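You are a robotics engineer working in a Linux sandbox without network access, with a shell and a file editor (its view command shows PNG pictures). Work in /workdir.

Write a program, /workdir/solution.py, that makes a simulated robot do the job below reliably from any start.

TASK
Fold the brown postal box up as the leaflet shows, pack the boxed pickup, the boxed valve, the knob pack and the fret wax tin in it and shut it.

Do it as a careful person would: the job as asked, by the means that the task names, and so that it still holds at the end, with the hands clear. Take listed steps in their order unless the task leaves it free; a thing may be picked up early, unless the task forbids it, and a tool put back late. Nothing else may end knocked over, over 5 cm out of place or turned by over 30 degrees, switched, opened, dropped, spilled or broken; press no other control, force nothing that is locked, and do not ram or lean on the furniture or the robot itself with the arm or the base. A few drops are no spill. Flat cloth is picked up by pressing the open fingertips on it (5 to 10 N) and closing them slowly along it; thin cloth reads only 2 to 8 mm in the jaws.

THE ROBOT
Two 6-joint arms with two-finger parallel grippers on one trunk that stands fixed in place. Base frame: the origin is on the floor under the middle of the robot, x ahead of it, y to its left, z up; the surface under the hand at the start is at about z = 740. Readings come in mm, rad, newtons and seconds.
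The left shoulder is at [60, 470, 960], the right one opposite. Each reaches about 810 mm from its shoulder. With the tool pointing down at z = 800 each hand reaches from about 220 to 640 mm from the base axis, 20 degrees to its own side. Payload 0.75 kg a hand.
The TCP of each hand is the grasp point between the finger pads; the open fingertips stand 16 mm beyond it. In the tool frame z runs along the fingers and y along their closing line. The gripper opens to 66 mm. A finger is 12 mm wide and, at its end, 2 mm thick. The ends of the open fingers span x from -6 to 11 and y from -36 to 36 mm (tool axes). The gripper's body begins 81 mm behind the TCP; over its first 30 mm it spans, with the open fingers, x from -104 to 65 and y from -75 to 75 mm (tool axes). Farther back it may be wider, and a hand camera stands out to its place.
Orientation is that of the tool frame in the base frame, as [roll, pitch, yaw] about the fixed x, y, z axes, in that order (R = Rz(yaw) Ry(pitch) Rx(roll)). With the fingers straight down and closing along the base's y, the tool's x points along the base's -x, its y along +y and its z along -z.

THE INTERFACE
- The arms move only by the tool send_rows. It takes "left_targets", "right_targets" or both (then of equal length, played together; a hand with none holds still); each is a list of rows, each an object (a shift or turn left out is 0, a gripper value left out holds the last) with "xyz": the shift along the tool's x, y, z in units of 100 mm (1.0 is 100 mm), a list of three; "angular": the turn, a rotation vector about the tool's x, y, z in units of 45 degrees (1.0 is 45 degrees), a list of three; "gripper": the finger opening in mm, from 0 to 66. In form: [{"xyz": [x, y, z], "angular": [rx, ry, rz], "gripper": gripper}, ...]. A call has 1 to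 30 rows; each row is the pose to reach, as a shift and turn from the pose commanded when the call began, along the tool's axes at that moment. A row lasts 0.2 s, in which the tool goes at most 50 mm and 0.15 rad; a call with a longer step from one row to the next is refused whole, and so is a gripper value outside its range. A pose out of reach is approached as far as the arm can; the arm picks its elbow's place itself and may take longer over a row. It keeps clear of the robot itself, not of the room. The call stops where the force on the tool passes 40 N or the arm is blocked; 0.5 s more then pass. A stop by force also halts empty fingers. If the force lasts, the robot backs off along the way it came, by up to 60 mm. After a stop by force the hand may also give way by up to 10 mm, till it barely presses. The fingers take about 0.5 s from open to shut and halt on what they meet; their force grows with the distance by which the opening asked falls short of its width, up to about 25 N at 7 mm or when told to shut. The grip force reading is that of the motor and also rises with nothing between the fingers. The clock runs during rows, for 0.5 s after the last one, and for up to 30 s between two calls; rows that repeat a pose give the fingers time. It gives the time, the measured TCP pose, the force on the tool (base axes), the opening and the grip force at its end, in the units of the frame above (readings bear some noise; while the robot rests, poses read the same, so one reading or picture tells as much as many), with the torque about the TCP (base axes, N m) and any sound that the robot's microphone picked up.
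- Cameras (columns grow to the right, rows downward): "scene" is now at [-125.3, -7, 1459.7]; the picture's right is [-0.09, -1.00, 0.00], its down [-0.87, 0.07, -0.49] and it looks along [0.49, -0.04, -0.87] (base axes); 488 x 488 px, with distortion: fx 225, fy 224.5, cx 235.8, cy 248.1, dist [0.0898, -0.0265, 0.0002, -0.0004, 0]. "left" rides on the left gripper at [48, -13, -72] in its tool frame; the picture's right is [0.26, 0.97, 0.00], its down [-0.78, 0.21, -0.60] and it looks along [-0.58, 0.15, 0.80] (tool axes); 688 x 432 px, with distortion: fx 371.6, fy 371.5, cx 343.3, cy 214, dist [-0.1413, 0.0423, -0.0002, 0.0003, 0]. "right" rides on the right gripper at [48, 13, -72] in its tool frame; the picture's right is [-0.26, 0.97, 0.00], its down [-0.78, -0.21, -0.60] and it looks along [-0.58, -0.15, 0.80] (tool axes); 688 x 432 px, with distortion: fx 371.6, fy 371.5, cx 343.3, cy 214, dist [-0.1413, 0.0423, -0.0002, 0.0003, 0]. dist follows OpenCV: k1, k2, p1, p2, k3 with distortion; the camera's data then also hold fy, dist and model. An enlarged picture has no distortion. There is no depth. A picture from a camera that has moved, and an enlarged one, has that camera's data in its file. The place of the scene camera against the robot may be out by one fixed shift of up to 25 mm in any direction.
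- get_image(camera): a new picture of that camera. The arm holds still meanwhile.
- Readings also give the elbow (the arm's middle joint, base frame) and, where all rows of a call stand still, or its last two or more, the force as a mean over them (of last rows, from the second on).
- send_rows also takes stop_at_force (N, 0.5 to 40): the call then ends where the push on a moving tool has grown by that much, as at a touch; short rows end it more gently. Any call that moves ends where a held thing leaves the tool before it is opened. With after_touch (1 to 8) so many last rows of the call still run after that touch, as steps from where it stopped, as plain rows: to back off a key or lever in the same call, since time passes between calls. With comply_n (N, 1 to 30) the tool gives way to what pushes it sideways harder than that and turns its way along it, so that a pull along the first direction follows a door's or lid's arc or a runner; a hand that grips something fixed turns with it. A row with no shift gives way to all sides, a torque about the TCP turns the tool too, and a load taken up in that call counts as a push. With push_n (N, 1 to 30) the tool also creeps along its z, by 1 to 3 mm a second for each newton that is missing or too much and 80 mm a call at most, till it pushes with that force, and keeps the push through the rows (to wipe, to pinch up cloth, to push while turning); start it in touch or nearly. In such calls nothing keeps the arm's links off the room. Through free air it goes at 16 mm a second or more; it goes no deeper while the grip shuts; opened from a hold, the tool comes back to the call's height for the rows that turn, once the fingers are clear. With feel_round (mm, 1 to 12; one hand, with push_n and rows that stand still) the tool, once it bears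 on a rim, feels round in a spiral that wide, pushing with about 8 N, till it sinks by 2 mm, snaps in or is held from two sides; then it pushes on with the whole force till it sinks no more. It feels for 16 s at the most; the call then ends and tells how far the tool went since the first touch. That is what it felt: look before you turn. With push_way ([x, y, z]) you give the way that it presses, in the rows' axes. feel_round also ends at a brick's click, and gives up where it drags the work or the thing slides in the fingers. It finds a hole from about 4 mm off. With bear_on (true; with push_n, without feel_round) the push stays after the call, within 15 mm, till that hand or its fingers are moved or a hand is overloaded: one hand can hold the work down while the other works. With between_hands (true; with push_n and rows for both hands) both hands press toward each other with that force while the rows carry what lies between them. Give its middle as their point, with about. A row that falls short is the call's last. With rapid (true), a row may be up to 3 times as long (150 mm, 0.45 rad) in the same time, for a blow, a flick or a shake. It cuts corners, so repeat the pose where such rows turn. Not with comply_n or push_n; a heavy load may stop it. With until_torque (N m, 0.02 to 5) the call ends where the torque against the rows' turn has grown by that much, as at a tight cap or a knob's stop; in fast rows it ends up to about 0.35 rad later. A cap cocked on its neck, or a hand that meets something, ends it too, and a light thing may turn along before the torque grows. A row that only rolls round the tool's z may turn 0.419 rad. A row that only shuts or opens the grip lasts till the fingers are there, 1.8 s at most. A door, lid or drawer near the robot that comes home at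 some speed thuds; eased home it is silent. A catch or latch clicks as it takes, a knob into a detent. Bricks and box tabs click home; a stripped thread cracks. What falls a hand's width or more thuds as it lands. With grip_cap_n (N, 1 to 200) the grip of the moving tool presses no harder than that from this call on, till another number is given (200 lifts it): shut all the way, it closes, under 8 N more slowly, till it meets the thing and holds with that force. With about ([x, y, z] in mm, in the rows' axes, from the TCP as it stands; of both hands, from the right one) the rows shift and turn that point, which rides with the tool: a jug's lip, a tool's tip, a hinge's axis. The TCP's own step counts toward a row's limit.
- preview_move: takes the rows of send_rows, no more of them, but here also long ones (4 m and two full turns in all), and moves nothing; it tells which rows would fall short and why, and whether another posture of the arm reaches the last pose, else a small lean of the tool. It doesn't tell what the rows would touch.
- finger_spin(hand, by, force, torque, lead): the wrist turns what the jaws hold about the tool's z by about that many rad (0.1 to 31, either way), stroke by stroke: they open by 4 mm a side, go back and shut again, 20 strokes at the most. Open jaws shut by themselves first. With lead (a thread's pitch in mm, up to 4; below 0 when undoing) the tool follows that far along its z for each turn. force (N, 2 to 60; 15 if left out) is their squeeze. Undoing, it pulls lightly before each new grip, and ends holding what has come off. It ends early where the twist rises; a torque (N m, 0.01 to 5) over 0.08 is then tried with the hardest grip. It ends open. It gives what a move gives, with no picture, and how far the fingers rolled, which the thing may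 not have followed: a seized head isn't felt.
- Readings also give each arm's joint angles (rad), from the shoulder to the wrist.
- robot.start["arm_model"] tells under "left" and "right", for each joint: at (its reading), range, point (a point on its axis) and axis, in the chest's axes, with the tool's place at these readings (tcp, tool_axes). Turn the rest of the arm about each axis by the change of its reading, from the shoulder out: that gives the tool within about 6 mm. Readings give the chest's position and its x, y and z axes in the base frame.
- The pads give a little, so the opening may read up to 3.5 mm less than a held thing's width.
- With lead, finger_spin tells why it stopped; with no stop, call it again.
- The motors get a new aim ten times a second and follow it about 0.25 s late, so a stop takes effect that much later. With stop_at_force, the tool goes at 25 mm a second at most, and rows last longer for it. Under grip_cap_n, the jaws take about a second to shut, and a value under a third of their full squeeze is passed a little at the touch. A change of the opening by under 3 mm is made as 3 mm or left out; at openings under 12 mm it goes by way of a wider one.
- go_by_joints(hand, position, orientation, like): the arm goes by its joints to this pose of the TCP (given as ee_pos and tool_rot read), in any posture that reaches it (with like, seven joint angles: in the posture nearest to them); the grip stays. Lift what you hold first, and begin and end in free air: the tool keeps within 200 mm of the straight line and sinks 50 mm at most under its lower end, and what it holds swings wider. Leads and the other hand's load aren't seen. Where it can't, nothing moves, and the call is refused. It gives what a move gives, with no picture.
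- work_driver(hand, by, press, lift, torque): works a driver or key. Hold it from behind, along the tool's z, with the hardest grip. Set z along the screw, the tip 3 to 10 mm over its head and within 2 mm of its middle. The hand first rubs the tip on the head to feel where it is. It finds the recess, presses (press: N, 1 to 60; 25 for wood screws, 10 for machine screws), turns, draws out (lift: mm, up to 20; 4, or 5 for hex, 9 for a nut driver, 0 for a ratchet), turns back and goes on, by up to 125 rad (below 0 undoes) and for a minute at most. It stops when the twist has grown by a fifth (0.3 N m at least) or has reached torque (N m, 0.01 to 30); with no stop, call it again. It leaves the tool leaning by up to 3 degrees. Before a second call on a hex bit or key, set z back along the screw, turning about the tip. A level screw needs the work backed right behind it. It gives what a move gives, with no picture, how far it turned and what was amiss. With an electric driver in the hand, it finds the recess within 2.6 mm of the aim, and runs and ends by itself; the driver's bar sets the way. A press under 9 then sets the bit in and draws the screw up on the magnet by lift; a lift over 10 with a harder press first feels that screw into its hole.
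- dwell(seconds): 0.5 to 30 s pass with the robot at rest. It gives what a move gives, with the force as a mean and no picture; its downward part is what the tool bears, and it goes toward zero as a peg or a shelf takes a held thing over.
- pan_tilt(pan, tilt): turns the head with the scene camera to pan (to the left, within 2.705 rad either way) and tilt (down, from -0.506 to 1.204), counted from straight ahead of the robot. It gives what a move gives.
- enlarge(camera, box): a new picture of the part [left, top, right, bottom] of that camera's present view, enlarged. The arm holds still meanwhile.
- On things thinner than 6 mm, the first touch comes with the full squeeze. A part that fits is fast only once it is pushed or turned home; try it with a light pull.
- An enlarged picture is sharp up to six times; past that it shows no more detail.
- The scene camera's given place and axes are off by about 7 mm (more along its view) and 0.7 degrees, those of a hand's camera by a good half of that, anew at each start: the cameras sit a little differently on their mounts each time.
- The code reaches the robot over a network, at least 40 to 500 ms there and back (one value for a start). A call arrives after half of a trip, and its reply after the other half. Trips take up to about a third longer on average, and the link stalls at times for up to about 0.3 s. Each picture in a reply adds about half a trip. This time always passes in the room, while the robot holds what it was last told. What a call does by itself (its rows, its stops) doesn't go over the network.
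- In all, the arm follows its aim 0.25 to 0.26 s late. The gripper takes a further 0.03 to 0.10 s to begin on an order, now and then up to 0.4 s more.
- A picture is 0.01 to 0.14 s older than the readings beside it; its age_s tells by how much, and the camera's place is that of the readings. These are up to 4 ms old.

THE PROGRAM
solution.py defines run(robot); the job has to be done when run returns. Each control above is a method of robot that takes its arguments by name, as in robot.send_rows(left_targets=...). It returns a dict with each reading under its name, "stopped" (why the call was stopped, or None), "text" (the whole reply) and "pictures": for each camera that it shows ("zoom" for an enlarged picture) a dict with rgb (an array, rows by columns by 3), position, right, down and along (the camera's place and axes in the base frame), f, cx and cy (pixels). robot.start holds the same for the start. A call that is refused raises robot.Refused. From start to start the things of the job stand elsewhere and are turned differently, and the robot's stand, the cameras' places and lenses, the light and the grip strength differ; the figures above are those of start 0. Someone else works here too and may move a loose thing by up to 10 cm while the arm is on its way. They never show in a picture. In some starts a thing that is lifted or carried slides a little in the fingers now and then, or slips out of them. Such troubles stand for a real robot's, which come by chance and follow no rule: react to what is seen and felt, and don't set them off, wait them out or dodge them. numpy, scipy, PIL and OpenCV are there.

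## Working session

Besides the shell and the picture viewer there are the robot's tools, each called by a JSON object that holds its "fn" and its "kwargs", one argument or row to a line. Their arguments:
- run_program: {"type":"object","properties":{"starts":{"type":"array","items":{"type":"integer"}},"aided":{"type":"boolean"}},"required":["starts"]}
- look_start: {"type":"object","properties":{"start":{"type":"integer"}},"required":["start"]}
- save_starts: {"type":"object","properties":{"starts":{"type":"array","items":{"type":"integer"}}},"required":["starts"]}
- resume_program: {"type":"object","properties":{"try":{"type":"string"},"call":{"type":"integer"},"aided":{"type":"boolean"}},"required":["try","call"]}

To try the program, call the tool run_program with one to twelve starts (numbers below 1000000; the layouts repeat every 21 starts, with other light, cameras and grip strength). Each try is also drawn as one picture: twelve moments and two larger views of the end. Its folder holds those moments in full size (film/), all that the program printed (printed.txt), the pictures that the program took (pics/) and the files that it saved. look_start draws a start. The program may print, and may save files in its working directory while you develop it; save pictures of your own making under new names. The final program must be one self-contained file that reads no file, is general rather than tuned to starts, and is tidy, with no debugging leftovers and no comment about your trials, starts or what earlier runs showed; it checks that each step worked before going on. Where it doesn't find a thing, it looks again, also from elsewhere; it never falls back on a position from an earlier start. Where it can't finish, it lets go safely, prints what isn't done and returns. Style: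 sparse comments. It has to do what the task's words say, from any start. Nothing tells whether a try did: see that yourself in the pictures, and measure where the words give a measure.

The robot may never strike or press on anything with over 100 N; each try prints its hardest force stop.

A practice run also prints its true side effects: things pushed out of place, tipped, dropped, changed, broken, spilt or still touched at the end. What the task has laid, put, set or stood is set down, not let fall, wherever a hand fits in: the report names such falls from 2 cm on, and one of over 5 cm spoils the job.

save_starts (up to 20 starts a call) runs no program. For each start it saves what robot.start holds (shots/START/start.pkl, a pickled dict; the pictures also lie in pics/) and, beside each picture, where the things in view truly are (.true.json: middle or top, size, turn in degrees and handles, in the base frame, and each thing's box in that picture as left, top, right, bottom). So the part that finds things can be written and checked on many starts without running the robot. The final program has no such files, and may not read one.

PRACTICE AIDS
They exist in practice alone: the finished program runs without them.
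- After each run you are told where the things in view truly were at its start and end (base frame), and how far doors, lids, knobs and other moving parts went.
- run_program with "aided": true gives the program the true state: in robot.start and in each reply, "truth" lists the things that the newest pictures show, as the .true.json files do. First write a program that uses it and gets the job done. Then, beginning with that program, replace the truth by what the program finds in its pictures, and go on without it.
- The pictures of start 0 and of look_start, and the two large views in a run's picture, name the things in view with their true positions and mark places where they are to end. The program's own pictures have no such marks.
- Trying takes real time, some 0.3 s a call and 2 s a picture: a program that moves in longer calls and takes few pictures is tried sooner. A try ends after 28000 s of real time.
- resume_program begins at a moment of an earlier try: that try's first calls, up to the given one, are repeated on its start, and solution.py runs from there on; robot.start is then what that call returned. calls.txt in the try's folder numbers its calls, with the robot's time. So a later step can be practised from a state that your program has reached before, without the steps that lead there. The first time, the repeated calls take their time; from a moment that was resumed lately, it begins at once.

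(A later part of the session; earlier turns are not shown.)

```bash
cd /workdir/runs; for s in 27 29; do echo "## $s"; awk '/==== STEP 9/,/==== STEP 10/' 043_start$s/log.txt | cut -c1-200 | grep -A60 'roll_front' | head -48; done
```

```text
## 27
337   m reach:719<roll_front:1236 l [  60. -170.  100.] e[-0.1  0.3 -2.4] g46.0/45 F[ 2. -0.  2.]
338   m reach:720<roll_front:1236 l [  60. -170.   21.] e[ 2.5 -1.   0.5] g46.0/45 F[-7. -1.  4.]
339   m roll_front:1237<fold_front:1273 l [ 60. -86.  51.] e[ 2.5 -2.8 -2.3] g46.0/45 F[-8. -7.  4.]
340   m roll_front:1240<fold_front:1273 l [ 60. -48.  63.] e[ 2.1 -1.3 -1.9] g43.3/43 F[-9. -7.  3.]
341   m roll_front:1240<fold_front:1273 l [ 60. -50.  46.] e[ 2.1 -1.2  0. ] g35.5/36 F[-9. -8.  5.]
342 STOPPED stopped in row 3 (left hand): the held thing left the tool; the commanded pose is now the measured one move:255<roll_front:1240<fold_front:1273<logged:1518
344 FAILED stopped in row 3 (left hand): the held thing left the tool; the commanded pose is now the measured one | fold_front:1273 roll_front:1240 move:259
345   m withdraw:754 l [ 69. -67. 130.] e[-0.1  0.6 -3.7] g35.5/35 F[-0.  0. -4.]
346   m withdraw:754 r [ -2.  94. 130.] e[-0.4  0.3 -2.4] g10.1/10 F[-0. -0. -5.]
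347   m reach:719<park:745 l [  -9. -210.  130.] e[1.9 0.8 0.2] g35.5/35 F[ 7.  3. -2.]
348   m reach:720<park:745 l [  -9. -210.  130.] e[ 0.4 -0.7 -0.7] g35.5/35 F[ 7.  3. -2.]
349   m reach:719<park:745 r [ -1. 210. 130.] e[ 1.2  0.2 -0.1] g10.1/10 F[ 6. -5. -2.]
350   m reach:720<park:745 r [ -1. 210. 130.] e[0.9 1.2 0.1] g10.1/10 F[ 6. -5. -3.]
351 SEE square_up:817<pin:793 [405.1  28. ] 179.3 err[ 3.1 -0.7] 0.1 s+=87 s-=92 e+-=88 e--=91 e-+=89 e++=88 front=46(48) top=18(8) inner=60(70) 
352   m reach:719<pin:796 r [  0.  70. 100.] e[ 0.7  0.8 -0.8] g0.0/0 F[-5.  6.  2.]
353   m reach:720<pin:796 r [ 0. 70. 24.] e[-0.5 -0.8  1.6] g0.0/0 F[-4.  4.  4.]
354 SEE pin:797<fold_front:1268 [405.1  28. ] 179.3 err[ 2.9 -0.8] 0.0 s+=88 s-=93(89) e+-=88 e--=91 e-+=89 e++=89(87) front=46(48) top=19(8) inner=60(70) 
355   m pin:798<fold_front:1268 r [ 0. 60. 11.] e[-0.2  0.6  0.1] g0.0/0 F[-5.  5.  5.]
356   m pin:799<fold_front:1268 r [ 0. 60.  3.] e[0.7 0.1 0.3] g0.0/0 F[-6.  7. 15.]
357 SEE pin:801<fold_front:1268 [405.2  28.1] 179.3 err[ 3.  -0.9] 0.0 s+=88 s-=95(89) e+-=88 e--=91 e-+=89 e++=89(87) front=46(48) top=19(8) inner=60(70) 
358   m reach:719<inspect:783 l [   0. -130.  170.] e[-1.7  0.1 -1.4] g64.4/66 F[-7. -6. -1.]
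359   m reach:720<inspect:783 l [   0. -130.  170.] e[-1.7  0.1 -1.4] g64.4/66 F[-6. -6. -1.]
361 SEE inspect:784<see_front:1179 [405.4  28.7] 179.3 err[ 3.2 -0.8] 0.0 s+=88 s-=92(89) e+-=89 e--=91 e-+=89 e++=90(87) front=45(48) top=26(8) inner=56(70) 
362   m reach:719<roll_front:1236 l [  60. -170.  100.] e[ 1.  -0.3 -0.6] g46.0/45 F[1. 1. 3.]
363   m reach:720<roll_front:1236 l [  60. -170.   21.] e[ 0.5 -1.1 -2.1] g46.0/45 F[-8. -2.  3.]
364   m roll_front:1237<fold_front:1273 l [ 60. -86.  51.] e[ 1.4 -2.6 -1.7] g46.0/45 F[-6. -6.  3.]
365   m roll_front:1240<fold_front:1273 l [ 60. -48.  63.] e[ 2.8 -1.7 -0.4] g43.3/43 F[-8. -8.  3.]
366   m roll_front:1240<fold_front:1273 l [ 60. -50.  46.] e[ 2.3 -1.6  0.6] g35.5/36 F[-10.  -7.   4.]
367   m roll_front:1240<fold_front:1273 l [ 60. -58.  34.] e[2.3 0.1 1.5] g25.4/27 F[-5. -4.  5.]
368   m roll_front:1240<fold_front:1273 l [ 60. -66.  27.] e[1.7 1.6 6.9] g19.9/18 F[-8. -7.  8.]
369   m roll_front:1240<fold_front:1273 l [ 60. -70.  23.] e[2.3 0.7 7.6] g14.8/13 F[ 1.  1. 11.]
370 SEE seat_front:1247<fold_front:1274 [405.8  29.1] 179.3 err[ 3.  -0.9] -0.1 s+=89 s-=92(89) e+-=90 e--=90 e-+=90(88) e++=90(87) front=90 top=87(35) inner=90(128) 
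371   m seat_front:1250<fold_front:1274 l [ 60. -78.  24.] e[-2.4  1.6  5.7] g10.9/6 F[-15. -10.  10.]
372   m seat_front:1254<fold_front:1274 r [-47. -75.  78.] e[-0.6  1.9 -4. ] g0.0/0 F[-5.  7.  3.]
373   m seat_front:1256<fold_front:1274 r [-47. -75.  63.] e[ 0.4  1.  -2.2] g0.0/0 F[-4.  6.  4.]
374   m seat_front:1258<fold_front:1274 r [-47. -75.  56.] e[0. 0. 1.] g0.0/0 F[-5.  8. 11.]
375   m seat_front:1258<fold_front:1274 r [-47. -75.  56.] e[ 1.3 -0.6  1.6] g0.0/0 F[-5.  6. 18.]
376   m seat_front:1258<fold_front:1274 r [-47. -75.  56.] e[ 0.7 -1.1  1.3] g0.0/0 F[-3.  4. 23.]
377   m seat_front:1258<fold_front:1274 r [-47. -75.  56.] e[ 1.6 -1.4  1.4] g0.0/0 F[ 0. -0. 29.]
378   m seat_front:1259<fold_front:1274 r [-47. -75.  88.] e[-0.7  0.  -4.1] g0.0/0 F[ 6. -7. -6.]
379   m seat_front:1256<fold_front:1274 r [-47. -75.  63.] e[-1.6 -0.6 -1.8] g0.0/0 F[-4.  6.  4.]
380   m seat_front:1258<fold_front:1274 r [-47. -75.  56.] e[-1.6 -1.8  0.8] g0.0/0 F[-3.  4. 10.]
381   m seat_front:1258<fold_front:1274 r [-47. -75.  56.] e[-1.3 -2.2  0.3] g0.0/0 F[-1. -1. 18.]
382   m seat_front:1258<fold_front:1274 r [-47. -75.  56.] e[-1.6 -1.9  0.3] g0.0/0 F[-1. -1. 23.]
383 HEARD ['heard: click, click'] move:255<seat_front:1258<fold_front:1274<logged:1518
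383   m seat_front:1258<fold_front:1274 r [-47. -75.  56.] e[-0.7 -1.3 -1.1] g0.0/0 F[ 1. -4. 29.]
384   m seat_front:1259<fold_front:1274 r [-47. -75.  88.] e[-2.  -0.5 -3.8] g0.0/0 F[ 5. -7. -6.]
385   m seat_front:1262<fold_front:1274 l [ 60. -78.  24.] e[ 0.2 -3.4 -2.9] g40.2/40 F[-10.  -8.   2.]
## 29
291   m reach:719<roll_front:1236 r [  60. -170.  100.] e[ 0.5 -0.4 -2. ] g44.0/45 F[2. 1. 3.]
292   m reach:720<roll_front:1236 r [  60. -170.   21.] e[-1.  -2.4 -2. ] g44.0/45 F[-7. -1.  3.]
293   m roll_front:1237<fold_front:1273 r [ 60. -86.  51.] e[ 2.1 -3.2 -1.7] g44.0/45 F[-7. -7.  3.]
294   m roll_front:1240<fold_front:1273 r [ 60. -48.  63.] e[ 0.9 -0.8  0.3] g44.0/43 F[-8. -6.  3.]
295   m roll_front:1240<fold_front:1273 r [ 60. -50.  46.] e[ 0.7 -0.   1.3] g35.6/36 F[-7. -7.  5.]
296 STOPPED stopped in row 3 (right hand): the held thing left the tool; the commanded pose is now the measured one move:255<roll_front:1240<fold_front:1273<logged:1518
298 FAILED stopped in row 3 (right hand): the held thing left the tool; the commanded pose is now the measured one | fold_front:1273 roll_front:1240 move:259
299   m withdraw:754 l [ -1.  94. 130.] e[ 1.8  0.3 -3.6] g10.0/10 F[-1. -0. -5.]
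300   m withdraw:754 r [ 68. -66. 130.] e[ 0.6 -0.6 -3.5] g38.0/38 F[-1. -0. -4.]
301   m reach:719<park:745 l [ -4. 211. 130.] e[-3.2 -0.4 -1.6] g10.0/10 F[ 4. -4. -3.]
302   m reach:720<park:745 l [ -4. 211. 130.] e[-3.   0.  -1.7] g10.0/10 F[ 6. -5. -2.]
303   m reach:719<park:745 r [  -3. -209.  130.] e[-0.2  1.   0.1] g38.0/38 F[ 6.  4. -1.]
304   m reach:720<park:745 r [  -3. -209.  130.] e[-0.6  0.4  0.3] g38.0/38 F[ 6.  3. -2.]
305 SEE square_up:817<pin:793 [409.6 -24.5] 1.3 err[-0.   6.2] 0.9 s+=88 s-=111 e+-=89 e--=88 e-+=88 e++=88 front=49 top=19(8) inner=63(73) 
306   m reach:719<pin:796 l [ -0.  70. 100.] e[-0.1  1.  -1.5] g0.0/0 F[-5.  5.  2.]
307   m reach:720<pin:796 l [-0. 70. 24.] e[-0.1  0.1 -1.2] g0.0/0 F[-5.  6.  3.]
308 SEE pin:797<fold_front:1268 [409.7 -24.5] 1.3 err[0.1 6.2] 1.0 s+=88 s-=112(90) e+-=89 e--=88 e-+=88 e++=88 front=49 top=20(8) inner=63(73) 
309   m pin:798<fold_front:1268 l [-0. 60. 11.] e[-1.1  0.4 -1.7] g0.0/0 F[-5.  6.  4.]
310   m pin:799<fold_front:1268 l [-0. 60.  3.] e[-0.7 -0.4 -1.5] g0.0/0 F[-3.  3. 12.]
311 SEE pin:801<fold_front:1268 [409.7 -24.4] 1.3 err[0.  6.2] 1.0 s+=87 s-=113(90) e+-=88 e--=88 e-+=88 e++=88 front=48(50) top=20(8) inner=62(73) 
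312   m reach:719<inspect:783 r [  -0. -130.  170.] e[-0.3 -0.7 -1.3] g64.0/66 F[-7. -6. -1.]
313   m reach:720<inspect:783 r [  -0. -130.  170.] e[-0.4 -0.8 -1.1] g64.0/66 F[-7. -7. -1.]
315 SEE inspect:784<see_front:1179 [409.7 -24.5] 1.3 err[0.1 6.1] 1.0 s+=87 s-=114(90) e+-=88 e--=88 e-+=88 e++=89 front=48(50) top=21(8) inner=62(73) 
316   m reach:719<roll_front:1236 r [  60. -170.  100.] e[ 0.2 -0.9 -2.2] g44.8/45 F[ 1. -0.  2.]
317   m reach:720<roll_front:1236 r [  60. -170.   21.] e[-0.1 -1.9 -0.4] g44.8/45 F[-8. -1.  3.]
318   m roll_front:1237<fold_front:1273 r [ 60. -86.  51.] e[ 1.4 -2.4 -2. ] g44.8/45 F[-6. -5.  3.]
319   m roll_front:1240<fold_front:1273 r [ 60. -48.  63.] e[ 0.6 -1.7 -1.8] g41.6/43 F[-9. -7.  3.]
320   m roll_front:1240<fold_front:1273 r [ 60. -50.  46.] e[ 1.2 -3.2  0.1] g36.0/36 F[-8. -6.  3.]
321 STOPPED stopped in row 3 (right hand): the held thing left the tool; the commanded pose is now the measured one move:255<roll_front:1240<fold_front:1273<logged:1518
323 FAILED stopped in row 3 (right hand): the held thing left the tool; the commanded pose is now the measured one | fold_front:1273 roll_front:1240 move:259
324   m withdraw:754 l [ -0.  94. 130.] e[-0.   1.  -1.3] g10.0/10 F[ 0. -1. -5.]
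325   m withdraw:754 r [ 68. -66. 130.] e[-0.2  0.4 -3.2] g36.4/36 F[-0. -0. -3.]
326   m reach:719<park:745 l [ -3. 203. 130.] e[ 0.7 -1.1 -0.8] g10.0/10 F[ 7. -6. -3.]
327   m reach:720<park:745 l [ -3. 203. 130.] e[ 1.2  1.  -0.9] g10.0/10 F[ 6. -5. -4.]
328   m reach:719<park:745 r [ -13. -217.  130.] e[ 2.  -0.4 -1.4] g36.4/36 F[ 8.  4. -2.]
329   m reach:720<park:745 r [ -13. -217.  130.] e[ 1.7 -0.6 -1.9] g36.4/36 F[ 7.  3. -2.]
330 SEE square_up:817<pin:793 [413.3 -17.3] 2.3 err[0.3 6.1] 1.0 s+=88 s-=115 e+-=89 e--=88 e-+=88 e++=88 front=49 top=21(8) inner=62(74) 
331   m swing:723<aside:732 l [ -3. 196. 130.] e[ 1.1  1.  -0.3] g10.0/10 F[ 5. -4. -4.]
333   m swing:723<aside:732 r [ -20. -224.  130.] e[ 1.6 -0.8 -1.6] g36.4/36 F[ 6.  3. -2.]
336 SEE clear_way:1031<square_up:820 [413.2 -17.2] 2.3 err[0.2 6.2] 0.9 s+=88 s-=116 e+-=88 e--=88(90) e-+=88 e++=88 front=49 top=22(8) inner=62(74) 
336 FIND clear_way:1032<square_up:820 boxed pickup [ 352.  -379.2] 158 true [ 345. -386.  752.] 155
336 FIND clear_way:1032<square_up:820 boxed valve [ 651.5 -355.1] 38 true [ 643. -365.  753.] 38
336 FIND clear_way:1032<square_up:820 knob pack [694.4 237.4] 101 true [697. 225. 751.] 97
336 FIND clear_way:1032<square_up:820 fret wax tin [377.1 437. ] 0 true [382. 431. 750.] 171
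337   m transit:282<drag:841 r [-12. -20. 100.] e[-0.3 -0.3 -2.3] g0.0/0 F[-6. -5.  2.] l [ -5. 160. 100.] e[ 0.4  2.  -1. ] g0.0/0 F[-5.  4.  2.]
338 SEE drag:842<square_up:821 [413.2 -17.3] 2.3 err[0.  6.1] 0.9 s+=88 s-=117(89) e+-=88 e--=88(90) e-+=88 e++=88 front=49 top=21(8) inner=62(74) 
339   m drag:843<square_up:821 r [-12. -20.  13.] e[-0.2  1.2 -0.3] g0.0/0 F[-5. -4.  3.] l [ -5. 160.  13.] e[-0.4  0.6 -0.1] g0.0/0 F[-5.  3.  3.]
340   m drag:844<square_up:821 r [-12. -20.   3.] e[0.4 2.6 0. ] g0.0/0 F[-2. -3. 10.] l [ -5. 160.   3.] e[-0.8 -0.9 -1.5] g0.0/0 F[-2.  1.  8.]
```

```bash
cd /workdir/runs; awk '/==== STEP 9/,/==== STEP 10/' 043_start24/log.txt | cut -c1-200 | awk '$1>=384 && $1<=416'; echo; awk '/==== STEP 9/,/==== STEP 10/' 043_start29/log.txt | cut -c1-200 | awk '$1>=368' | head -50; grep -n "held thing" /workdir/dev/core.py | head
```

```text
384   m roll_front:1240<fold_front:1273 r [ 60. -48.  63.] e[ 0.7 -2.7 -0.4] g43.8/43 F[-9. -7.  3.]
385   m roll_front:1240<fold_front:1273 r [ 60. -50.  46.] e[ 0.2 -1.3 -0.3] g36.0/36 F[-7. -7.  3.]
386   m roll_front:1240<fold_front:1273 r [ 60. -58.  34.] e[ 1.3 -0.8  1.6] g25.2/27 F[-7. -7.  6.]
387   m roll_front:1240<fold_front:1273 r [ 60. -66.  27.] e[1.2 0.6 5.6] g19.2/18 F[ 0. -2. 13.]
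388   m roll_front:1240<fold_front:1273 r [ 60. -70.  23.] e[1.7 0.3 6.7] g14.4/13 F[ 1.  0. 15.]
389 SEE seat_front:1247<fold_front:1274 [401.7 -32.8] 0.1 err[ 3.1 -2.2] -0.3 s+=88 s-=92(89) e+-=90 e--=90 e-+=90 e++=90(88) front=90 top=87(39) inner=90(125) 
390   m seat_front:1250<fold_front:1274 r [ 60. -78.  24.] e[-2.5 -0.1  3.8] g9.9/6 F[-15. -10.  10.]
391   m seat_front:1254<fold_front:1274 l [-47. -75.  78.] e[-1.   0.2 -1.8] g0.0/0 F[-5.  8.  4.]
392   m seat_front:1256<fold_front:1274 l [-47. -75.  63.] e[-3.2 -1.1 -2.8] g0.0/0 F[-5.  8.  5.]
393   m seat_front:1258<fold_front:1274 l [-47. -75.  56.] e[-2.6 -1.5  0.3] g0.0/0 F[-6.  8. 11.]
394   m seat_front:1258<fold_front:1274 l [-47. -75.  56.] e[-2.3 -2.4  0.6] g0.0/0 F[-3.  4. 18.]
395   m seat_front:1258<fold_front:1274 l [-47. -75.  56.] e[-1.6 -2.5  0.1] g0.0/0 F[-1.  1. 22.]
396   m seat_front:1258<fold_front:1274 l [-47. -75.  56.] e[-0.9 -2.3  0.4] g0.0/0 F[-0. -1. 28.]
397   m seat_front:1259<fold_front:1274 l [-47. -75.  88.] e[-2.7 -0.5 -3.1] g0.0/0 F[ 5. -7. -7.]
398   m seat_front:1256<fold_front:1274 l [-47. -75.  63.] e[-2.2 -0.2 -4.4] g0.0/0 F[-6.  8.  4.]
399   m seat_front:1258<fold_front:1274 l [-47. -75.  56.] e[-1.6 -1.1  0.5] g0.0/0 F[-5.  8. 11.]
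400   m seat_front:1258<fold_front:1274 l [-47. -75.  56.] e[-2.4 -2.   0.7] g0.0/0 F[-3.  5. 19.]
401   m seat_front:1258<fold_front:1274 l [-47. -75.  56.] e[-1.4 -1.8  0.3] g0.0/0 F[-0.  0. 23.]
402   m seat_front:1258<fold_front:1274 l [-47. -75.  56.] e[-0.6 -1.5 -0.3] g0.0/0 F[ 2. -4. 30.]
403   m seat_front:1259<fold_front:1274 l [-47. -75.  88.] e[-1.8 -1.4 -3.8] g0.0/0 F[ 6. -8. -7.]
404   m seat_front:1256<fold_front:1274 l [-47. -75.  63.] e[-2.8 -0.2 -3.9] g0.0/0 F[-6.  7.  5.]
405   m seat_front:1258<fold_front:1274 l [-47. -75.  56.] e[-2.5 -1.6  0.2] g0.0/0 F[-5.  8. 11.]
406   m seat_front:1258<fold_front:1274 l [-47. -75.  56.] e[-2.1 -1.9  0.5] g0.0/0 F[-2.  3. 18.]
407   m seat_front:1258<fold_front:1274 l [-47. -75.  56.] e[-2.1 -1.8 -0.4] g0.0/0 F[-0. -0. 25.]
408   m seat_front:1258<fold_front:1274 l [-47. -75.  56.] e[-2.1 -2.  -0.5] g0.0/0 F[ 2. -4. 30.]
409   m seat_front:1259<fold_front:1274 l [-47. -75.  88.] e[-2.3 -0.1 -1.8] g0.0/0 F[ 6. -8. -6.]
410   m seat_front:1262<fold_front:1274 r [ 60. -78.  24.] e[ 1.9 -1.2 -2.3] g39.9/40 F[-2. -2.  2.]
411   m seat_front:1263<fold_front:1274 l [-47.   5. 118.] e[ 0.8 -0.8 -1.4] g0.0/0 F[ 5. -7. -5.]
412   m reach:719<park:745 l [  0. 211. 130.] e[ 0.3 -0.9 -1.4] g0.0/0 F[-2.  1. -6.]
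413   m reach:720<park:745 l [  0. 211. 130.] e[ 0.4 -0.8 -0.6] g0.0/0 F[-1.  0. -4.]
414   m reach:719<inspect:783 r [   0. -130.  170.] e[ 0.7  1.1 -1.1] g66.0/66 F[7. 6. 0.]
415   m reach:720<inspect:783 r [   0. -130.  170.] e[ 0.5  0.4 -1.7] g66.0/66 F[ 8.  7. -1.]

368   m roll_front:1240<fold_front:1273 r [ 60. -58.  34.] e[1.6 0.2 2. ] g25.6/27 F[-10.  -8.   6.]
369   m roll_front:1240<fold_front:1273 r [ 60. -66.  27.] e[1.8 1.3 7.2] g19.6/18 F[-11.  -9.  10.]
370   m roll_front:1240<fold_front:1273 r [ 60. -70.  23.] e[1.6 1.4 8.5] g15.2/13 F[-1. -1. 13.]
371 SEE seat_front:1247<fold_front:1274 [405.3 -31.7] 0.4 err[0.1 6.1] 1.1 s+=88 s-=92(89) e+-=90 e--=90 e-+=90(87) e++=90(88) front=90 top=87(33) inner=90(129) 
372   m seat_front:1250<fold_front:1274 r [ 60. -78.  24.] e[-2.8 -0.   5.1] g10.8/6 F[-13.  -9.   9.]
373   m seat_front:1254<fold_front:1274 l [-47. -75.  78.] e[-2.3  1.6 -2.7] g0.0/0 F[-4.  6.  3.]
374   m seat_front:1256<fold_front:1274 l [-47. -75.  63.] e[-3.4 -0.4 -4.3] g0.0/0 F[-5.  6.  4.]
375   m seat_front:1258<fold_front:1274 l [-47. -75.  56.] e[-2.8 -1.5  1. ] g0.0/0 F[-5.  6. 12.]
376   m seat_front:1258<fold_front:1274 l [-47. -75.  56.] e[-2.  -1.7  0.7] g0.0/0 F[-4.  3. 17.]
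377   m seat_front:1258<fold_front:1274 l [-47. -75.  56.] e[-1.6 -2.6  0.9] g0.0/0 F[-1.  1. 23.]
378   m seat_front:1258<fold_front:1274 l [-47. -75.  56.] e[-1.9 -2.1 -0.6] g0.0/0 F[ 0. -3. 26.]
379   m seat_front:1259<fold_front:1274 l [-47. -75.  88.] e[-0.6  0.3 -3.1] g0.0/0 F[ 5. -7. -6.]
380   m seat_front:1256<fold_front:1274 l [-47. -75.  63.] e[-0.6 -0.2 -2. ] g0.0/0 F[-4.  6.  4.]
381   m seat_front:1258<fold_front:1274 l [-47. -75.  56.] e[-0.8 -1.3 -0.6] g0.0/0 F[-5.  7. 11.]
382   m seat_front:1258<fold_front:1274 l [-47. -75.  56.] e[-0.9 -2.3 -0.1] g0.0/0 F[-2.  2. 18.]
383   m seat_front:1258<fold_front:1274 l [-47. -75.  56.] e[-0.9 -2.8  0.3] g0.0/0 F[ 2. -4. 22.]
384   m seat_front:1258<fold_front:1274 l [-47. -75.  56.] e[-1.1 -2.5 -1.3] g0.0/0 F[-0. -3. 29.]
385   m seat_front:1259<fold_front:1274 l [-47. -75.  88.] e[-1.2  1.1 -5.3] g0.0/0 F[ 5. -8. -6.]
386   m seat_front:1256<fold_front:1274 l [-47. -75.  63.] e[-0.1 -0.  -1.4] g0.0/0 F[-6.  7.  4.]
387   m seat_front:1258<fold_front:1274 l [-47. -75.  56.] e[-1.2 -0.6 -0. ] g0.0/0 F[-6.  9. 10.]
388   m seat_front:1258<fold_front:1274 l [-47. -75.  56.] e[-1.9 -1.8 -1.1] g0.0/0 F[-2.  5. 18.]
389   m seat_front:1258<fold_front:1274 l [-47. -75.  56.] e[-0.8 -2.3 -1. ] g0.0/0 F[ 1. -1. 24.]
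390 HEARD ['heard: click, click'] move:255<seat_front:1258<fold_front:1274<logged:1518
390   m seat_front:1258<fold_front:1274 l [-47. -75.  56.] e[-0.9 -1.9 -2.9] g0.0/0 F[-1.  0. 32.]
391   m seat_front:1259<fold_front:1274 l [-47. -75.  88.] e[-1.   0.4 -2.5] g0.0/0 F[ 6. -8. -6.]
392   m seat_front:1262<fold_front:1274 r [ 60. -78.  24.] e[ 1.8 -2.1 -0. ] g40.0/40 F[3. 2. 2.]
393   m seat_front:1263<fold_front:1274 l [-47.   5. 118.] e[ 0.9  0.5 -3.9] g0.0/0 F[ 5. -6. -5.]
394   m reach:719<park:745 l [ -2. 210. 130.] e[-0.4 -1.8 -2.6] g0.0/0 F[-1.  0. -5.]
395   m reach:720<park:745 l [ -2. 210. 130.] e[ 0.5 -1.6 -2.2] g0.0/0 F[ 1. -0. -5.]
396   m reach:719<inspect:783 r [   0. -130.  170.] e[-1.6  0.1 -0. ] g66.0/66 F[ 8.  6. -1.]
397   m reach:720<inspect:783 r [   0. -130.  170.] e[-1.9  0.4 -0. ] g66.0/66 F[6. 7. 1.]
399 SEE inspect:784<see_front:1179 [410.1 -31.3] 1.1 err[0.5 6.2] 0.9 s+=89 s-=85 e+-=90 e--=90 e-+=90 e++=88 front=89 top=87(80) inner=90(100) 
399 ==== STEP 10 raise the back wall t=799 cpu=33
128:                if 'held thing' not in r['stopped']: raise RuntimeError('STOP '+r['stopped'])
```

```bash
cd /workdir/runs; awk '/==== STEP 9/,/==== STEP 10/' 043_start24/log.txt | cut -c1-200 | awk '$1>=417' | head -30; echo; awk '/==== STEP 10/,/==== STEP 11/' 043_start29/log.txt | cut -c1-200 | grep -E 'scoop:108[36]|SEE raise|FAIL' | head -14; grep -hE 'SEE (fold_side|crease_inner|raise_back)' 04*/log.txt | sed -E 's/.*SEE ([a-z_]+).*err\[[^]]*\] [-0-9.]+/\1/' | sed -E 's/e[+-]+=[^ ]* //g'
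```

```text
417 SEE inspect:784<see_front:1179 [406.6 -32.8] 1.4 err[ 2.9 -2.4] -0.4 s+=89 s-=90 e+-=90 e--=90 e-+=90 e++=90 front=90 top=10(72) inner=77(107) 
417 FAILED the tabs have not clicked home | fold_front:1276
418   m withdraw:754 l [  1. 224. 178.] e[ 0.2  0.5 -2.6] g9.9/10 F[ 0.  0. -5.]
420   m reach:719<park:745 l [  1. 211. 130.] e[-1.7  0.  -1. ] g9.9/10 F[ 2. -1.  3.]
421   m reach:720<park:745 l [  1. 211. 130.] e[-1.2 -0.2 -1.3] g9.9/10 F[ 2. -0.  4.]
422   m reach:719<park:745 r [ -10. -209.  130.] e[1.3 0.9 0.2] g66.0/66 F[ 7.  4. -1.]
423   m reach:720<park:745 r [ -10. -209.  130.] e[ 1.4 -0.3 -0.1] g66.0/66 F[ 6.  4. -2.]
424 SEE square_up:817<pin:793 [406.5 -32.9] 1.4 err[ 2.8 -2.5] -0.4 s+=89 s-=92 e+-=90 e--=90 e-+=90 e++=90 front=90 top=10(72) inner=81(107) 
425   m reach:719<pin:796 l [  0.  70. 100.] e[ 0.8  2.9 -1.6] g0.0/0 F[-5.  5.  2.]
426   m reach:720<pin:796 l [ 0. 70. 24.] e[-0.   0.8 -2.1] g0.0/0 F[-5.  5.  4.]
427 SEE pin:797<fold_front:1268 [406.5 -32.8] 1.4 err[ 2.9 -2.4] -0.2 s+=89 s-=94(90) e+-=90 e--=90 e-+=90 e++=90(88) front=90 top=10(72) inner=82(107) 
428   m pin:798<fold_front:1268 l [ 0. 60. 11.] e[-1.1 -0.4 -0.2] g0.0/0 F[-5.  5.  4.]
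429   m pin:799<fold_front:1268 l [ 0. 60.  3.] e[-0.9 -0.9 -1.1] g0.0/0 F[-3.  4. 13.]
430 SEE pin:801<fold_front:1268 [406.7 -33. ] 1.4 err[ 3.1 -2.2] -0.3 s+=89 s-=96(90) e+-=90 e--=90 e-+=90 e++=90(88) front=90 top=9(71) inner=82(108) 
431   m reach:719<inspect:783 r [  -0. -130.  170.] e[-1.1  0.2 -2.7] g66.0/66 F[-7. -6. -1.]
432   m reach:720<inspect:783 r [  -0. -130.  170.] e[-0.4  0.3 -2.1] g66.0/66 F[-6. -6. -1.]
434 SEE inspect:784<see_front:1179 [406.9 -33.3] 1.4 err[ 3.1 -2.3] -0.3 s+=89 s-=99(90) e+-=90 e--=87 e-+=90 e++=90(88) front=90 top=6(71) inner=80(108) 
435   m reach:719<roll_front:1236 r [  60. -170.  100.] e[ 0.7 -0.1 -1.6] g43.8/45 F[2. 1. 3.]
436   m reach:720<roll_front:1236 r [  60. -170.   21.] e[ 1.2 -0.8 -2.4] g43.8/45 F[-7. -2.  3.]
437   m roll_front:1237<fold_front:1273 r [ 60. -86.  51.] e[ 1.3  0.5 -3.1] g44.1/45 F[-8. -5.  3.]
438   m roll_front:1240<fold_front:1273 r [ 60. -48.  63.] e[ 1.6 -4.1 -2.2] g44.1/43 F[-9. -7.  2.]
439   m roll_front:1240<fold_front:1273 r [ 60. -50.  46.] e[ 2.1 -3.4 -1.5] g34.2/36 F[-10.  -8.   2.]
440   m roll_front:1240<fold_front:1273 r [ 60. -58.  34.] e[ 2.1 -1.9 -0.3] g25.2/27 F[-9. -8.  4.]
441   m roll_front:1240<fold_front:1273 r [ 60. -66.  27.] e[ 0.4 -1.  -1.1] g17.7/18 F[-6. -6.  5.]
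442 STOPPED stopped in row 2 (right hand): the held thing left the tool; the commanded pose is now the measured one move:255<roll_front:1240<fold_front:1273<logged:1518
444 FAILED stopped in row 2 (right hand): the held thing left the tool; the commanded pose is now the measured one | fold_front:1273 roll_front:1240 move:259
445   m withdraw:754 l [ -0.  93. 130.] e[ 1.8  0.1 -1.4] g9.9/10 F[-1.  1. -5.]
446   m withdraw:754 r [ 67. -77. 130.] e[-0.9 -0.9 -4.7] g23.7/23 F[-1. -1. -5.]
446 END t=896
447 truth front=88 top=56 inner=100 back=0 lid=1 e--=90 e-+=89 s+=88 e+-=89 e++=88

417   m scoop:1083<raise_back:1292 l [  0. 332.   0.] e[-0.9 -0.6 -0.4] g60.4/60 F[-6. 12.  6.] r [ -0. -11.   3.] e[0.2 0.9 0. ] g0.0/0 F[ 4. -6. 23.]
418   m scoop:1086<raise_back:1292 l [ -0. 314.  35.] e[ 0.6 -2.6 -0.2] g59.2/60 F[ 0.  0. -4.]
420   m scoop:1083<raise_back:1292 l [ -0. 332.   0.] e[-0.5 -4.4 -0.6] g59.6/60 F[-6.  7.  4.] r [ -0. -11.   3.] e[-0.1  1.  -0.6] g0.0/0 F[-0. -7. 20.]
421   m scoop:1086<raise_back:1292 l [ -0. 310.  35.] e[ 1.2 -5.1 -2.2] g59.6/60 F[ 2.  5. -4.]
423   m scoop:1083<raise_back:1292 l [ -0. 327.   0.] e[ 0.5 -5.2 -0. ] g59.6/60 F[-5.  8.  6.] r [ -0. -11.   3.] e[ 0.   0.9 -0.6] g0.0/0 F[ 4. -3. 20.]
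424   m scoop:1086<raise_back:1292 l [ -0. 305.  35.] e[ 0.  -7.8 -0.5] g59.6/60 F[ 0.  4. -4.]
426   m scoop:1083<raise_back:1292 l [ -0. 322.   0.] e[-1.  -5.2 -0.6] g59.6/60 F[-5.  6.  8.] r [ -0. -11.   3.] e[ 0.1  0.9 -1. ] g0.0/0 F[-2. -9. 17.]
427   m scoop:1086<raise_back:1292 l [  0. 300.  35.] e[ 1.1 -8.3  0.3] g59.6/60 F[-2.  5. -2.]
429   m scoop:1083<raise_back:1292 l [  0. 317.   0.] e[ 0.9 -3.6 -0.4] g60.0/60 F[-2.  9. 13.] r [ -0. -11.   3.] e[ 0.5  0.9 -0.6] g0.0/0 F[-1. -8. 16.]
430   m scoop:1086<raise_back:1292 l [  0. 296.  35.] e[ 1.  -6.7 -1.9] g59.6/60 F[ 0.  5. -4.]
432   m scoop:1083<raise_back:1292 l [  0. 313.   0.] e[-1.5 -6.3 -0.3] g59.2/60 F[-5.  5.  4.] r [ -0. -11.   3.] e[-0.4  1.7 -0.6] g0.0/0 F[ 2. -7. 21.]
433   m scoop:1086<raise_back:1292 l [  0. 290.  35.] e[ 1.3 -4.6  0.4] g60.0/60 F[ 2.  5. -2.]
434 FAILED the edge slips off the finger | raise_back:1292 scoop:1096
454   m scoop:1083<raise_back:1292 l [ -0. 332.   0.] e[-1.8 -6.9 -0.8] g59.2/60 F[-4.  4.  3.] r [ -0. -11.   3.] e[-0.6  1.7 -0.4] g0.0/0 F[ 1. -7. 22.]
fold_side s+=16 
fold_side s+=86 s-=12 | e++=-12
crease_inner_wall s+=87 s-=85(88) front=0 top=7 inner=8 
crease_inner_wall s+=87 s-=85(88) front=0 top=7(5) inner=9(10) 
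raise_back flap=19 
fold_side s+=17 
fold_side s+=87 s-=10 | e++=-10
crease_inner_wall s+=87 s-=86(90) front=-0 top=7(5) inner=9(11) 
fold_side s+=18 
fold_side s+=87 s-=11 | e++=-11
crease_inner_wall s+=88 s-=87(89) front=-1 top=8(4) inner=9(11) 
raise_back flap=19(20) 
fold_side s+=16 
fold_side s+=87 s-=13 | e++=-11
crease_inner_wall s+=88 s-=109(90) front=-0 top=7(4) inner=7(11) 
```

```bash
cd /workdir/runs; awk '/==== STEP 2/,/==== STEP 3/' 043_start27/log.txt | cut -c1-220 | grep -E 'SEE|drag' | head -50; sed -n 120,135p /workdir/dev/core.py
```

```text
76 SEE square_up:817<pin:793 [437.5  64.3] 156.5 err[ 2.9 -0.9] 0.1  
82 SEE clear_way:1031<square_up:820 [437.5  64.3] 156.5 err[ 2.9 -0.9] 0.1  
83   m transit:282<drag:841 l [-30. -20. 100.] e[-0.9 -1.6 -0.1] g0.0/0 F[-7. -2.  1.] r [ 41. 160. 100.] e[ 0.6  1.4 -0.3] g0.0/0 F[-4.  7.  2.]
84 SEE drag:842<square_up:821 [437.6  64.2] 156.5 err[ 3. -1.] 0.0  
85   m drag:843<square_up:821 l [-31. -20.  13.] e[ 0.8  1.  -0.6] g0.0/0 F[-6. -1.  3.] r [ 41. 160.  13.] e[1.2 0.2 0.8] g0.0/0 F[-4.  6.  4.]
86   m drag:844<square_up:821 l [-31. -20.   3.] e[ 0.9  0.7 -0.2] g0.0/0 F[-6. -1.  9.] r [ 41. 160.   3.] e[ 1.9 -1.8  0.3] g0.0/0 F[-2. -0.  7.]
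87   m drag:849<square_up:821 l [-42.  36.   3.] e[ 4.2 -7.4 -1.2] g0.0/0 F[-5. -8.  9.] r [ 95. 172.   3.] e[-8.  -0.9 -0.4] g0.0/0 F[-9.  5. 12.]
88 SEE drag:852<square_up:821 [429.5  37.8] 169.1 err[ 3.  -0.8] -0.0  
89   m drag:855<square_up:821 l [-46.  -2.   3.] e[ 2.9 -0.  -0.8] g0.0/0 F[-5. -4.  5.] r [ 58. 162.   3.] e[-1.9 -0.8 -0.3] g0.0/0 F[-5.  4.  4.]
90   m drag:856<square_up:821 l [-46.  -2.  11.] e[-0.2 -0.5 -1.6] g0.0/0 F[ 7.  4. -4.] r [ 58. 162.  11.] e[-1.4  0.4 -2.9] g0.0/0 F[ 6. -6. -5.]
91   m drag:857<square_up:821 l [-46.  -2. 100.] e[ 0.   0.3 -2.3] g0.0/0 F[-0. -0. -5.] r [ 58. 162. 100.] e[-0.7 -0.5 -2.2] g0.0/0 F[ 1.  0. -6.]
96 SEE square_up:817<pin:793 [428.4  34.7] 170.5 err[ 3.1 -0.8] 0.0  
102 SEE clear_way:1031<square_up:820 [428.5  34.7] 170.5 err[ 3.2 -0.8] 0.0  
103   m transit:282<drag:841 l [-17. -20. 100.] e[1.3 0.1 0.7] g0.0/0 F[-7. -4.  0.] r [ 13. 160. 100.] e[0.7 1.1 0.1] g0.0/0 F[-5.  5.  2.]
104 SEE drag:842<square_up:821 [428.4  34.6] 170.5 err[ 3.2 -0.8] -0.0  
105   m drag:843<square_up:821 l [-17. -20.  13.] e[1.5 1.6 1.8] g0.0/0 F[-3. -2.  4.] r [ 13. 160.  13.] e[1.3 0.5 0.8] g0.0/0 F[-5.  5.  4.]
106   m drag:844<square_up:821 l [-17. -20.   3.] e[ 0.9  1.3 -0.6] g0.0/0 F[-5. -2.  9.] r [ 13. 160.   3.] e[ 1.3 -0.3 -0. ] g0.0/0 F[-7.  6. 10.]
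107   m drag:849<square_up:821 l [-32.  -8.   3.] e[ 1.8 -3.9 -0.5] g0.0/0 F[9. 1. 0.] r [ 27. 164.   3.] e[-7.3 -3.4 -0.1] g0.0/0 F[-11.   5.  12.]
108 SEE drag:852<square_up:821 [428.2  32.7] 172.1 err[ 3.2 -1. ] -0.1  
109   m drag:849<square_up:821 l [-45.  -0.   3.] e[ 2.1 -2.8 -0.2] g0.0/0 F[ 7.  3. -1.] r [ 32. 165.   3.] e[-6.1 -2.3 -0.4] g0.0/0 F[-11.   5.  11.]
110 SEE drag:852<square_up:821 [429.2  29.6] 174.5 err[ 3.2 -1. ] -0.0  
111   m drag:849<square_up:821 l [-61.   2.   3.] e[ 2.5 -3.5 -0. ] g0.0/0 F[ 9.  3. -1.] r [ 25. 163.   3.] e[-6.7 -3.  -0.1] g0.0/0 F[-10.   4.  10.]
112 SEE drag:852<square_up:821 [428.   29.2] 175.4 err[ 3.2 -1. ] 0.0  
113   m drag:855<square_up:821 l [-60.   1.   3.] e[-0.9 -1.  -0.5] g0.0/0 F[ 2.  1. -4.] r [ 24. 163.   3.] e[-1.  -0.7  0.1] g0.0/0 F[-5.  3.  3.]
114   m drag:856<square_up:821 l [-60.   1.  11.] e[-3.1  0.3 -2.9] g0.0/0 F[ 5.  4. -5.] r [ 24. 163.  11.] e[-0.4  0.4 -2.4] g0.0/0 F[ 6. -4. -6.]
115   m drag:857<square_up:821 l [-60.   1. 100.] e[ 0.1  0.8 -2.4] g0.0/0 F[-1. -1. -4.] r [ 24. 163. 100.] e[-1.3  0.4 -1.7] g0.0/0 F[ 0. -0. -4.]
120 SEE square_up:817<pin:793 [429.2  27.9] 175.8 err[ 3.2 -0.8] 0.0  
126 SEE clear_way:1031<square_up:820 [429.2  27.9] 175.8 err[ 3.2 -0.7] 0.0  
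127   m transit:282<drag:841 l [-16. -20. 100.] e[ 0.2 -0.2 -0.5] g0.0/0 F[-6. -5.  2.] r [ -2. 160. 100.] e[-0.5 -2.3 -0.8] g0.0/0 F[-6.  5.  1.]
128 SEE drag:842<square_up:821 [429.2  27.9] 175.7 err[ 3.1 -0.8] 0.1  
129   m drag:843<square_up:821 l [-16. -20.  13.] e[-0.7  0.6 -2.8] g0.0/0 F[-6. -6.  3.] r [ -2. 160.  13.] e[-0.8 -0.8 -0.6] g0.0/0 F[-6.  4.  3.]
130   m drag:844<square_up:821 l [-16. -20.   3.] e[ 1.1  1.1 -0.5] g0.0/0 F[ 1. -3. 12.] r [ -2. 160.   3.] e[ 1.2 -0.6 -0.6] g0.0/0 F[-5.  3.  9.]
131   m drag:849<square_up:821 l [-31. -18.   3.] e[ 1.9 -2.6 -0.4] g0.0/0 F[9. 5. 1.] r [ -4. 161.   3.] e[ 0.7 -0.8  0.3] g0.0/0 F[ 8. -7. -0.]
132 SEE drag:852<square_up:821 [424.9  27.1] 176.3 err[ 3.2 -0.8] 0.0  
133   m drag:849<square_up:821 l [-38. -18.   3.] e[ 3.2 -2.6 -0.2] g0.0/0 F[9. 4. 1.] r [ -2. 159.   3.] e[0.5 0.3 0.4] g0.0/0 F[-2.  1.  2.]
134 SEE drag:852<square_up:821 [423.6  26.9] 176.6 err[ 3.4 -0.7] -0.1  
135   m drag:849<square_up:821 l [-46. -17.   3.] e[ 2.9 -3.   0. ] g0.0/0 F[ 8.  3. -0.] r [ -0. 158.   3.] e[-1.3  0.2  0.6] g0.0/0 F[-4.  4.  5.]
136 SEE drag:852<square_up:821 [420.1  26.7] 177.1 err[ 3.3 -0.8] -0.0  
137   m drag:855<square_up:821 l [-43. -17.   3.] e[0.1 0.5 0. ] g0.0/0 F[ 5.  4. -5.] r [  2. 158.   3.] e[-0.4 -1.   1.1] g0.0/0 F[-3.  3.  2.]
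138   m drag:856<square_up:821 l [-43. -17.  11.] e[-0.2 -0.4 -1.7] g0.0/0 F[ 4.  4. -5.] r [  2. 158.  11.] e[-1.7  0.4 -1.6] g0.0/0 F[ 7. -5. -5.]
139   m drag:857<square_up:821 l [-43. -17. 100.] e[-0.4  0.6 -1.5] g0.0/0 F[-2. -0. -4.] r [  2. 158. 100.] e[ 0.   0.3 -3.6] g0.0/0 F[ 0.  0. -5.]
144 SEE square_up:817<pin:793 [420.   26.8] 177.2 err[ 3.1 -0.8] 0.1  
147 SEE pin:797<fold_side:1101 [420.   26.8] 177.1 err[ 3.3 -0.8] 0.0  
150 SEE pin:801<fold_side:1101 [420.5  27.2] 177.1 err[ 3.3 -1.1] 0.1  
156 SEE fold_side:1109<logged:1518 [419.6  29.1] 178.0 err[ 3.3 -0.6] 0.0 s+=18 
169 SEE inspect:784<fold_side:1128 [418.1  31. ] 179.2 err[ 3.3 -0.7] -0.0 s+=87 | e+-=-11
            args={}
            for h in rows:
                p0,R0=s.arm[h].cmd
                args[h+'_targets']=[{'xyz':(R0.T@(p-p0)/100).tolist(),'angular':(rv(R0.T@R)/(np.pi/4)).tolist(),'gripper':float(np.clip(g,0,66))} for p,R,g in rows[h][a:a+30]]
            r=s.call('send_rows',**args,**kw); n=min(30,total-a)
            x=[t for t in r['text'].split('\n') if not t.startswith(('stops so','left_','right_','t:','chest','head','left joints','right joints'))]
            if x: print('NOTE',s.n,x)
            if r['stopped']:
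                if 'held thing' not in r['stopped']: raise RuntimeError('STOP '+r['stopped'])
                n=int(re.search(r'row (\d+)',r['stopped'])[1])
            a+=n
            for h in rows: s.arm[h].cmd=rows[h][a-1][:2]
            if r['stopped']:
                for h in HANDS: s.anchor(h)
        return r
    def anchor(s,h):
```

```bash
cd /workdir/runs; for f in 03[89]*/log.txt 04*/log.txt; do echo "# $f"; grep -E 'SEE drag|m drag:8(44|49)|m drag:[0-9]+.*3\.\] e' $f | sed -E 's/<square_up:[0-9]+//; s/err.*//; s/g0.0\/0//g' | cut -c1-150 | head -14; done 2>/dev/null | head -90
```

```text
# 03[89]*/log.txt
# 040_start0/log.txt
100   m drag:797 r [-16. -20.  13.] e[-1.3  1.2  0.9]  F[-4. -4.  4.] l [ -9. 210.  13.] e[ 0.2 -0.8  0.7]  F[-5.  4.  4.]
101 SEE drag:798 [430.7 -88.5] 1.9 
102   m drag:799 r [-16. -20.   3.] e[0.5 1.8 0.3]  F[-1. -3. 10.] l [ -9. 210.   3.] e[ 1.1 -1.3 -0.6]  F[-1.  1.  7.]
103   m drag:808 r [-32.  45.   3.] e[ 6.6 -5.2  0.2]  F[-3. -9. 10.] l [-16. 275.   3.] e[-0.8 -0.2 -1.4]  F[ 5. -4. -1.]
# 041_start0/log.txt
# 042_start0/log.txt
455   m drag:802 r [-24. -20.  13.] e[ 2.3  5.9 11.2]  F[-6. -6. 12.] l [-17. 210.  13.] e[ 0.3 -0.5 -0.1]  F[-5.  3.  3.]
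456 SEE drag:803 [438.  -36.9] 1.7 
457   m drag:804 r [-24. -20.   3.] e[ 5.5  8.8 20.4]  F[-9. -9. 24.] l [-17. 210.   3.] e[ 1.2 -0.7 -1. ]  F[-5.  3.  8.]
458   m drag:813 r [-50.  -8.   3.] e[14.5  1.9 21.4]  F[10.  2. 10.] l [-37. 222.   3.] e[ 0.5  0.5 -1. ]  F[ 7. -4. -2.]
# 043_start24/log.txt
102 SEE drag:842 [ 467.4 -159.9] 26.6 
103   m drag:843 r [-60. -20.  13.] e[ 0.4  0.9 -0.7]  F[-6. -0.  4.] l [ 42. 210.  13.] e[-0.9 -2.3 -0.2]  F[0. 4. 3.]
104   m drag:844 r [-60. -20.   3.] e[ 0.7  1.  -0.9]  F[-9. -2. 11.] l [ 42. 210.   3.] e[-1.6 -1.2 -0.8]  F[-2.  9. 10.]
105   m drag:849 r [-50. 150.   3.] e[ 3.7 -6.2 -0.3]  F[-6. -8. 11.] l [144. 310.   3.] e[-0.3  1.5 -0.8]  F[ 3. -5. -3.]
106 SEE drag:852 [425.3 -40.3] 7.1 
107   m drag:849 r [-79.  23.   3.] e[ 7.3 -6.  -0.7]  F[ -2. -10.  12.] l [ 76. 221.   3.] e[-2.5  0.3 -1. ]  F[-11.   6.  11.]
108 SEE drag:852 [419.  -30.2] 2.0 
109   m drag:849 r [-78.  11.   3.] e[ 8.9 -5.7 -0.4]  F[-0. -8. 11.] l [ 66. 217.   3.] e[-2.7  0.9 -1.2]  F[-11.   5.  12.]
110 SEE drag:852 [416.9 -28.1] 0.6 
111   m drag:855 r [-76.   7.   3.] e[ 3.4  0.6 -0.5]  F[-2. -6.  4.] l [ 63. 216.   3.] e[-0.2  0.8 -1.3]  F[-6.  3.  3.]
186 SEE drag:842 [417.6 -31.2] -1.7 
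187   m drag:843 r [-15. -20.  13.] e[ 0.7  0.5 -4.5]  F[-4. -4.  3.] l [-20. 160.  13.] e[-1.  -2.2  0.2]  F[-6.  3.  3.]
188   m drag:844 r [-15. -20.   3.] e[ 1.4  1.6 -1. ]  F[-2. -4. 11.] l [-20. 160.   3.] e[-0.3 -1.8 -1. ]  F[-5.  3.  7.]
189   m drag:849 r [-30. -22.   3.] e[-0.1 -1.8 -1.2]  F[ 7.  5. -1.] l [-41. 158.   3.] e[ 1.5  0.8 -0.7]  F[ 8. -4. -2.]
# 043_start27/log.txt
84 SEE drag:842 [437.6  64.2] 156.5 
85   m drag:843 l [-31. -20.  13.] e[ 0.8  1.  -0.6]  F[-6. -1.  3.] r [ 41. 160.  13.] e[1.2 0.2 0.8]  F[-4.  6.  4.]
86   m drag:844 l [-31. -20.   3.] e[ 0.9  0.7 -0.2]  F[-6. -1.  9.] r [ 41. 160.   3.] e[ 1.9 -1.8  0.3]  F[-2. -0.  7.]
87   m drag:849 l [-42.  36.   3.] e[ 4.2 -7.4 -1.2]  F[-5. -8.  9.] r [ 95. 172.   3.] e[-8.  -0.9 -0.4]  F[-9.  5. 12.]
88 SEE drag:852 [429.5  37.8] 169.1 
89   m drag:855 l [-46.  -2.   3.] e[ 2.9 -0.  -0.8]  F[-5. -4.  5.] r [ 58. 162.   3.] e[-1.9 -0.8 -0.3]  F[-5.  4.  4.]
104 SEE drag:842 [428.4  34.6] 170.5 
105   m drag:843 l [-17. -20.  13.] e[1.5 1.6 1.8]  F[-3. -2.  4.] r [ 13. 160.  13.] e[1.3 0.5 0.8]  F[-5.  5.  4.]
106   m drag:844 l [-17. -20.   3.] e[ 0.9  1.3 -0.6]  F[-5. -2.  9.] r [ 13. 160.   3.] e[ 1.3 -0.3 -0. ]  F[-7.  6. 10.]
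107   m drag:849 l [-32.  -8.   3.] e[ 1.8 -3.9 -0.5]  F[9. 1. 0.] r [ 27. 164.   3.] e[-7.3 -3.4 -0.1]  F[-11.   5.  12.]
108 SEE drag:852 [428.2  32.7] 172.1 
109   m drag:849 l [-45.  -0.   3.] e[ 2.1 -2.8 -0.2]  F[ 7.  3. -1.] r [ 32. 165.   3.] e[-6.1 -2.3 -0.4]  F[-11.   5.  11.]
110 SEE drag:852 [429.2  29.6] 174.5 
111   m drag:849 l [-61.   2.   3.] e[ 2.5 -3.5 -0. ]  F[ 9.  3. -1.] r [ 25. 163.   3.] e[-6.7 -3.  -0.1]  F[-10.   4.  10.]
# 043_start29/log.txt
84 SEE drag:842 [ 383.1 -110.7] 24.3 
85   m drag:843 r [ 24. -20.  13.] e[-1.7  2.1 -0.5]  F[-6. -0.  4.] l [ 60. 160.  13.] e[-0.7  0.2 -2.4]  F[-1.  7.  4.]
86   m drag:844 r [ 24. -20.   3.] e[ 1.4  2.4 -0.5]  F[-3. -2. 11.] l [ 60. 160.   3.] e[-0.2 -1.5 -0.7]  F[2. 2. 9.]
87   m drag:849 r [76. 34.  3.] e[ 2.4 -7.  -0.6]  F[-9. -7. 13.] l [184. 183.   3.] e[-5.3 -1.1 -1.9]  F[-8.  6.  9.]
88 SEE drag:852 [416.6 -41.4] 6.9 
89   m drag:849 r [20.  2.  3.] e[ 5.8 -7.1 -0.7]  F[-6. -8. 10.] l [ 98. 168.   3.] e[-6.4 -2.5 -1.7]  F[-11.   5.  10.]
90 SEE drag:852 [417.9 -31.2] 2.6 
91   m drag:849 r [15. -4.  3.] e[ 8.3 -7.2 -0.8]  F[ 8. -1.  6.] l [ 88. 164.   3.] e[-5.4 -2.8 -1.7]  F[-12.   4.  10.]
92 SEE drag:852 [417.6 -29.6] 1.8 
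93   m drag:855 r [15. -6.  3.] e[ 2.1 -0.3  0.2]  F[4. 3. 0.] l [ 86. 163.   3.] e[-0.3  0.1 -0.9]  F[-9.  3.  4.]
168 SEE drag:842 [415.3 -28.9] -1.1 
169   m drag:843 r [-13. -20.  13.] e[-4.4  0.7 -2. ]  F[-5. -5.  4.] l [-16. 160.  13.] e[-0.7 -2.5  0.1]  F[-6.  4.  3.]
170   m drag:844 r [-13. -20.   3.] e[-2.7  2.6 -0.5]  F[-5. -5. 11.] l [-16. 160.   3.] e[ 0.1 -3.4 -1.5]  F[ 0. -0.  8.]
171   m drag:849 r [-26. -24.   3.] e[ 0.9 -0.5 -0.8]  F[7. 6. 0.] l [-32. 156.   3.] e[ 1.5  1.7 -1.5]  F[ 7. -3. -1.]
```

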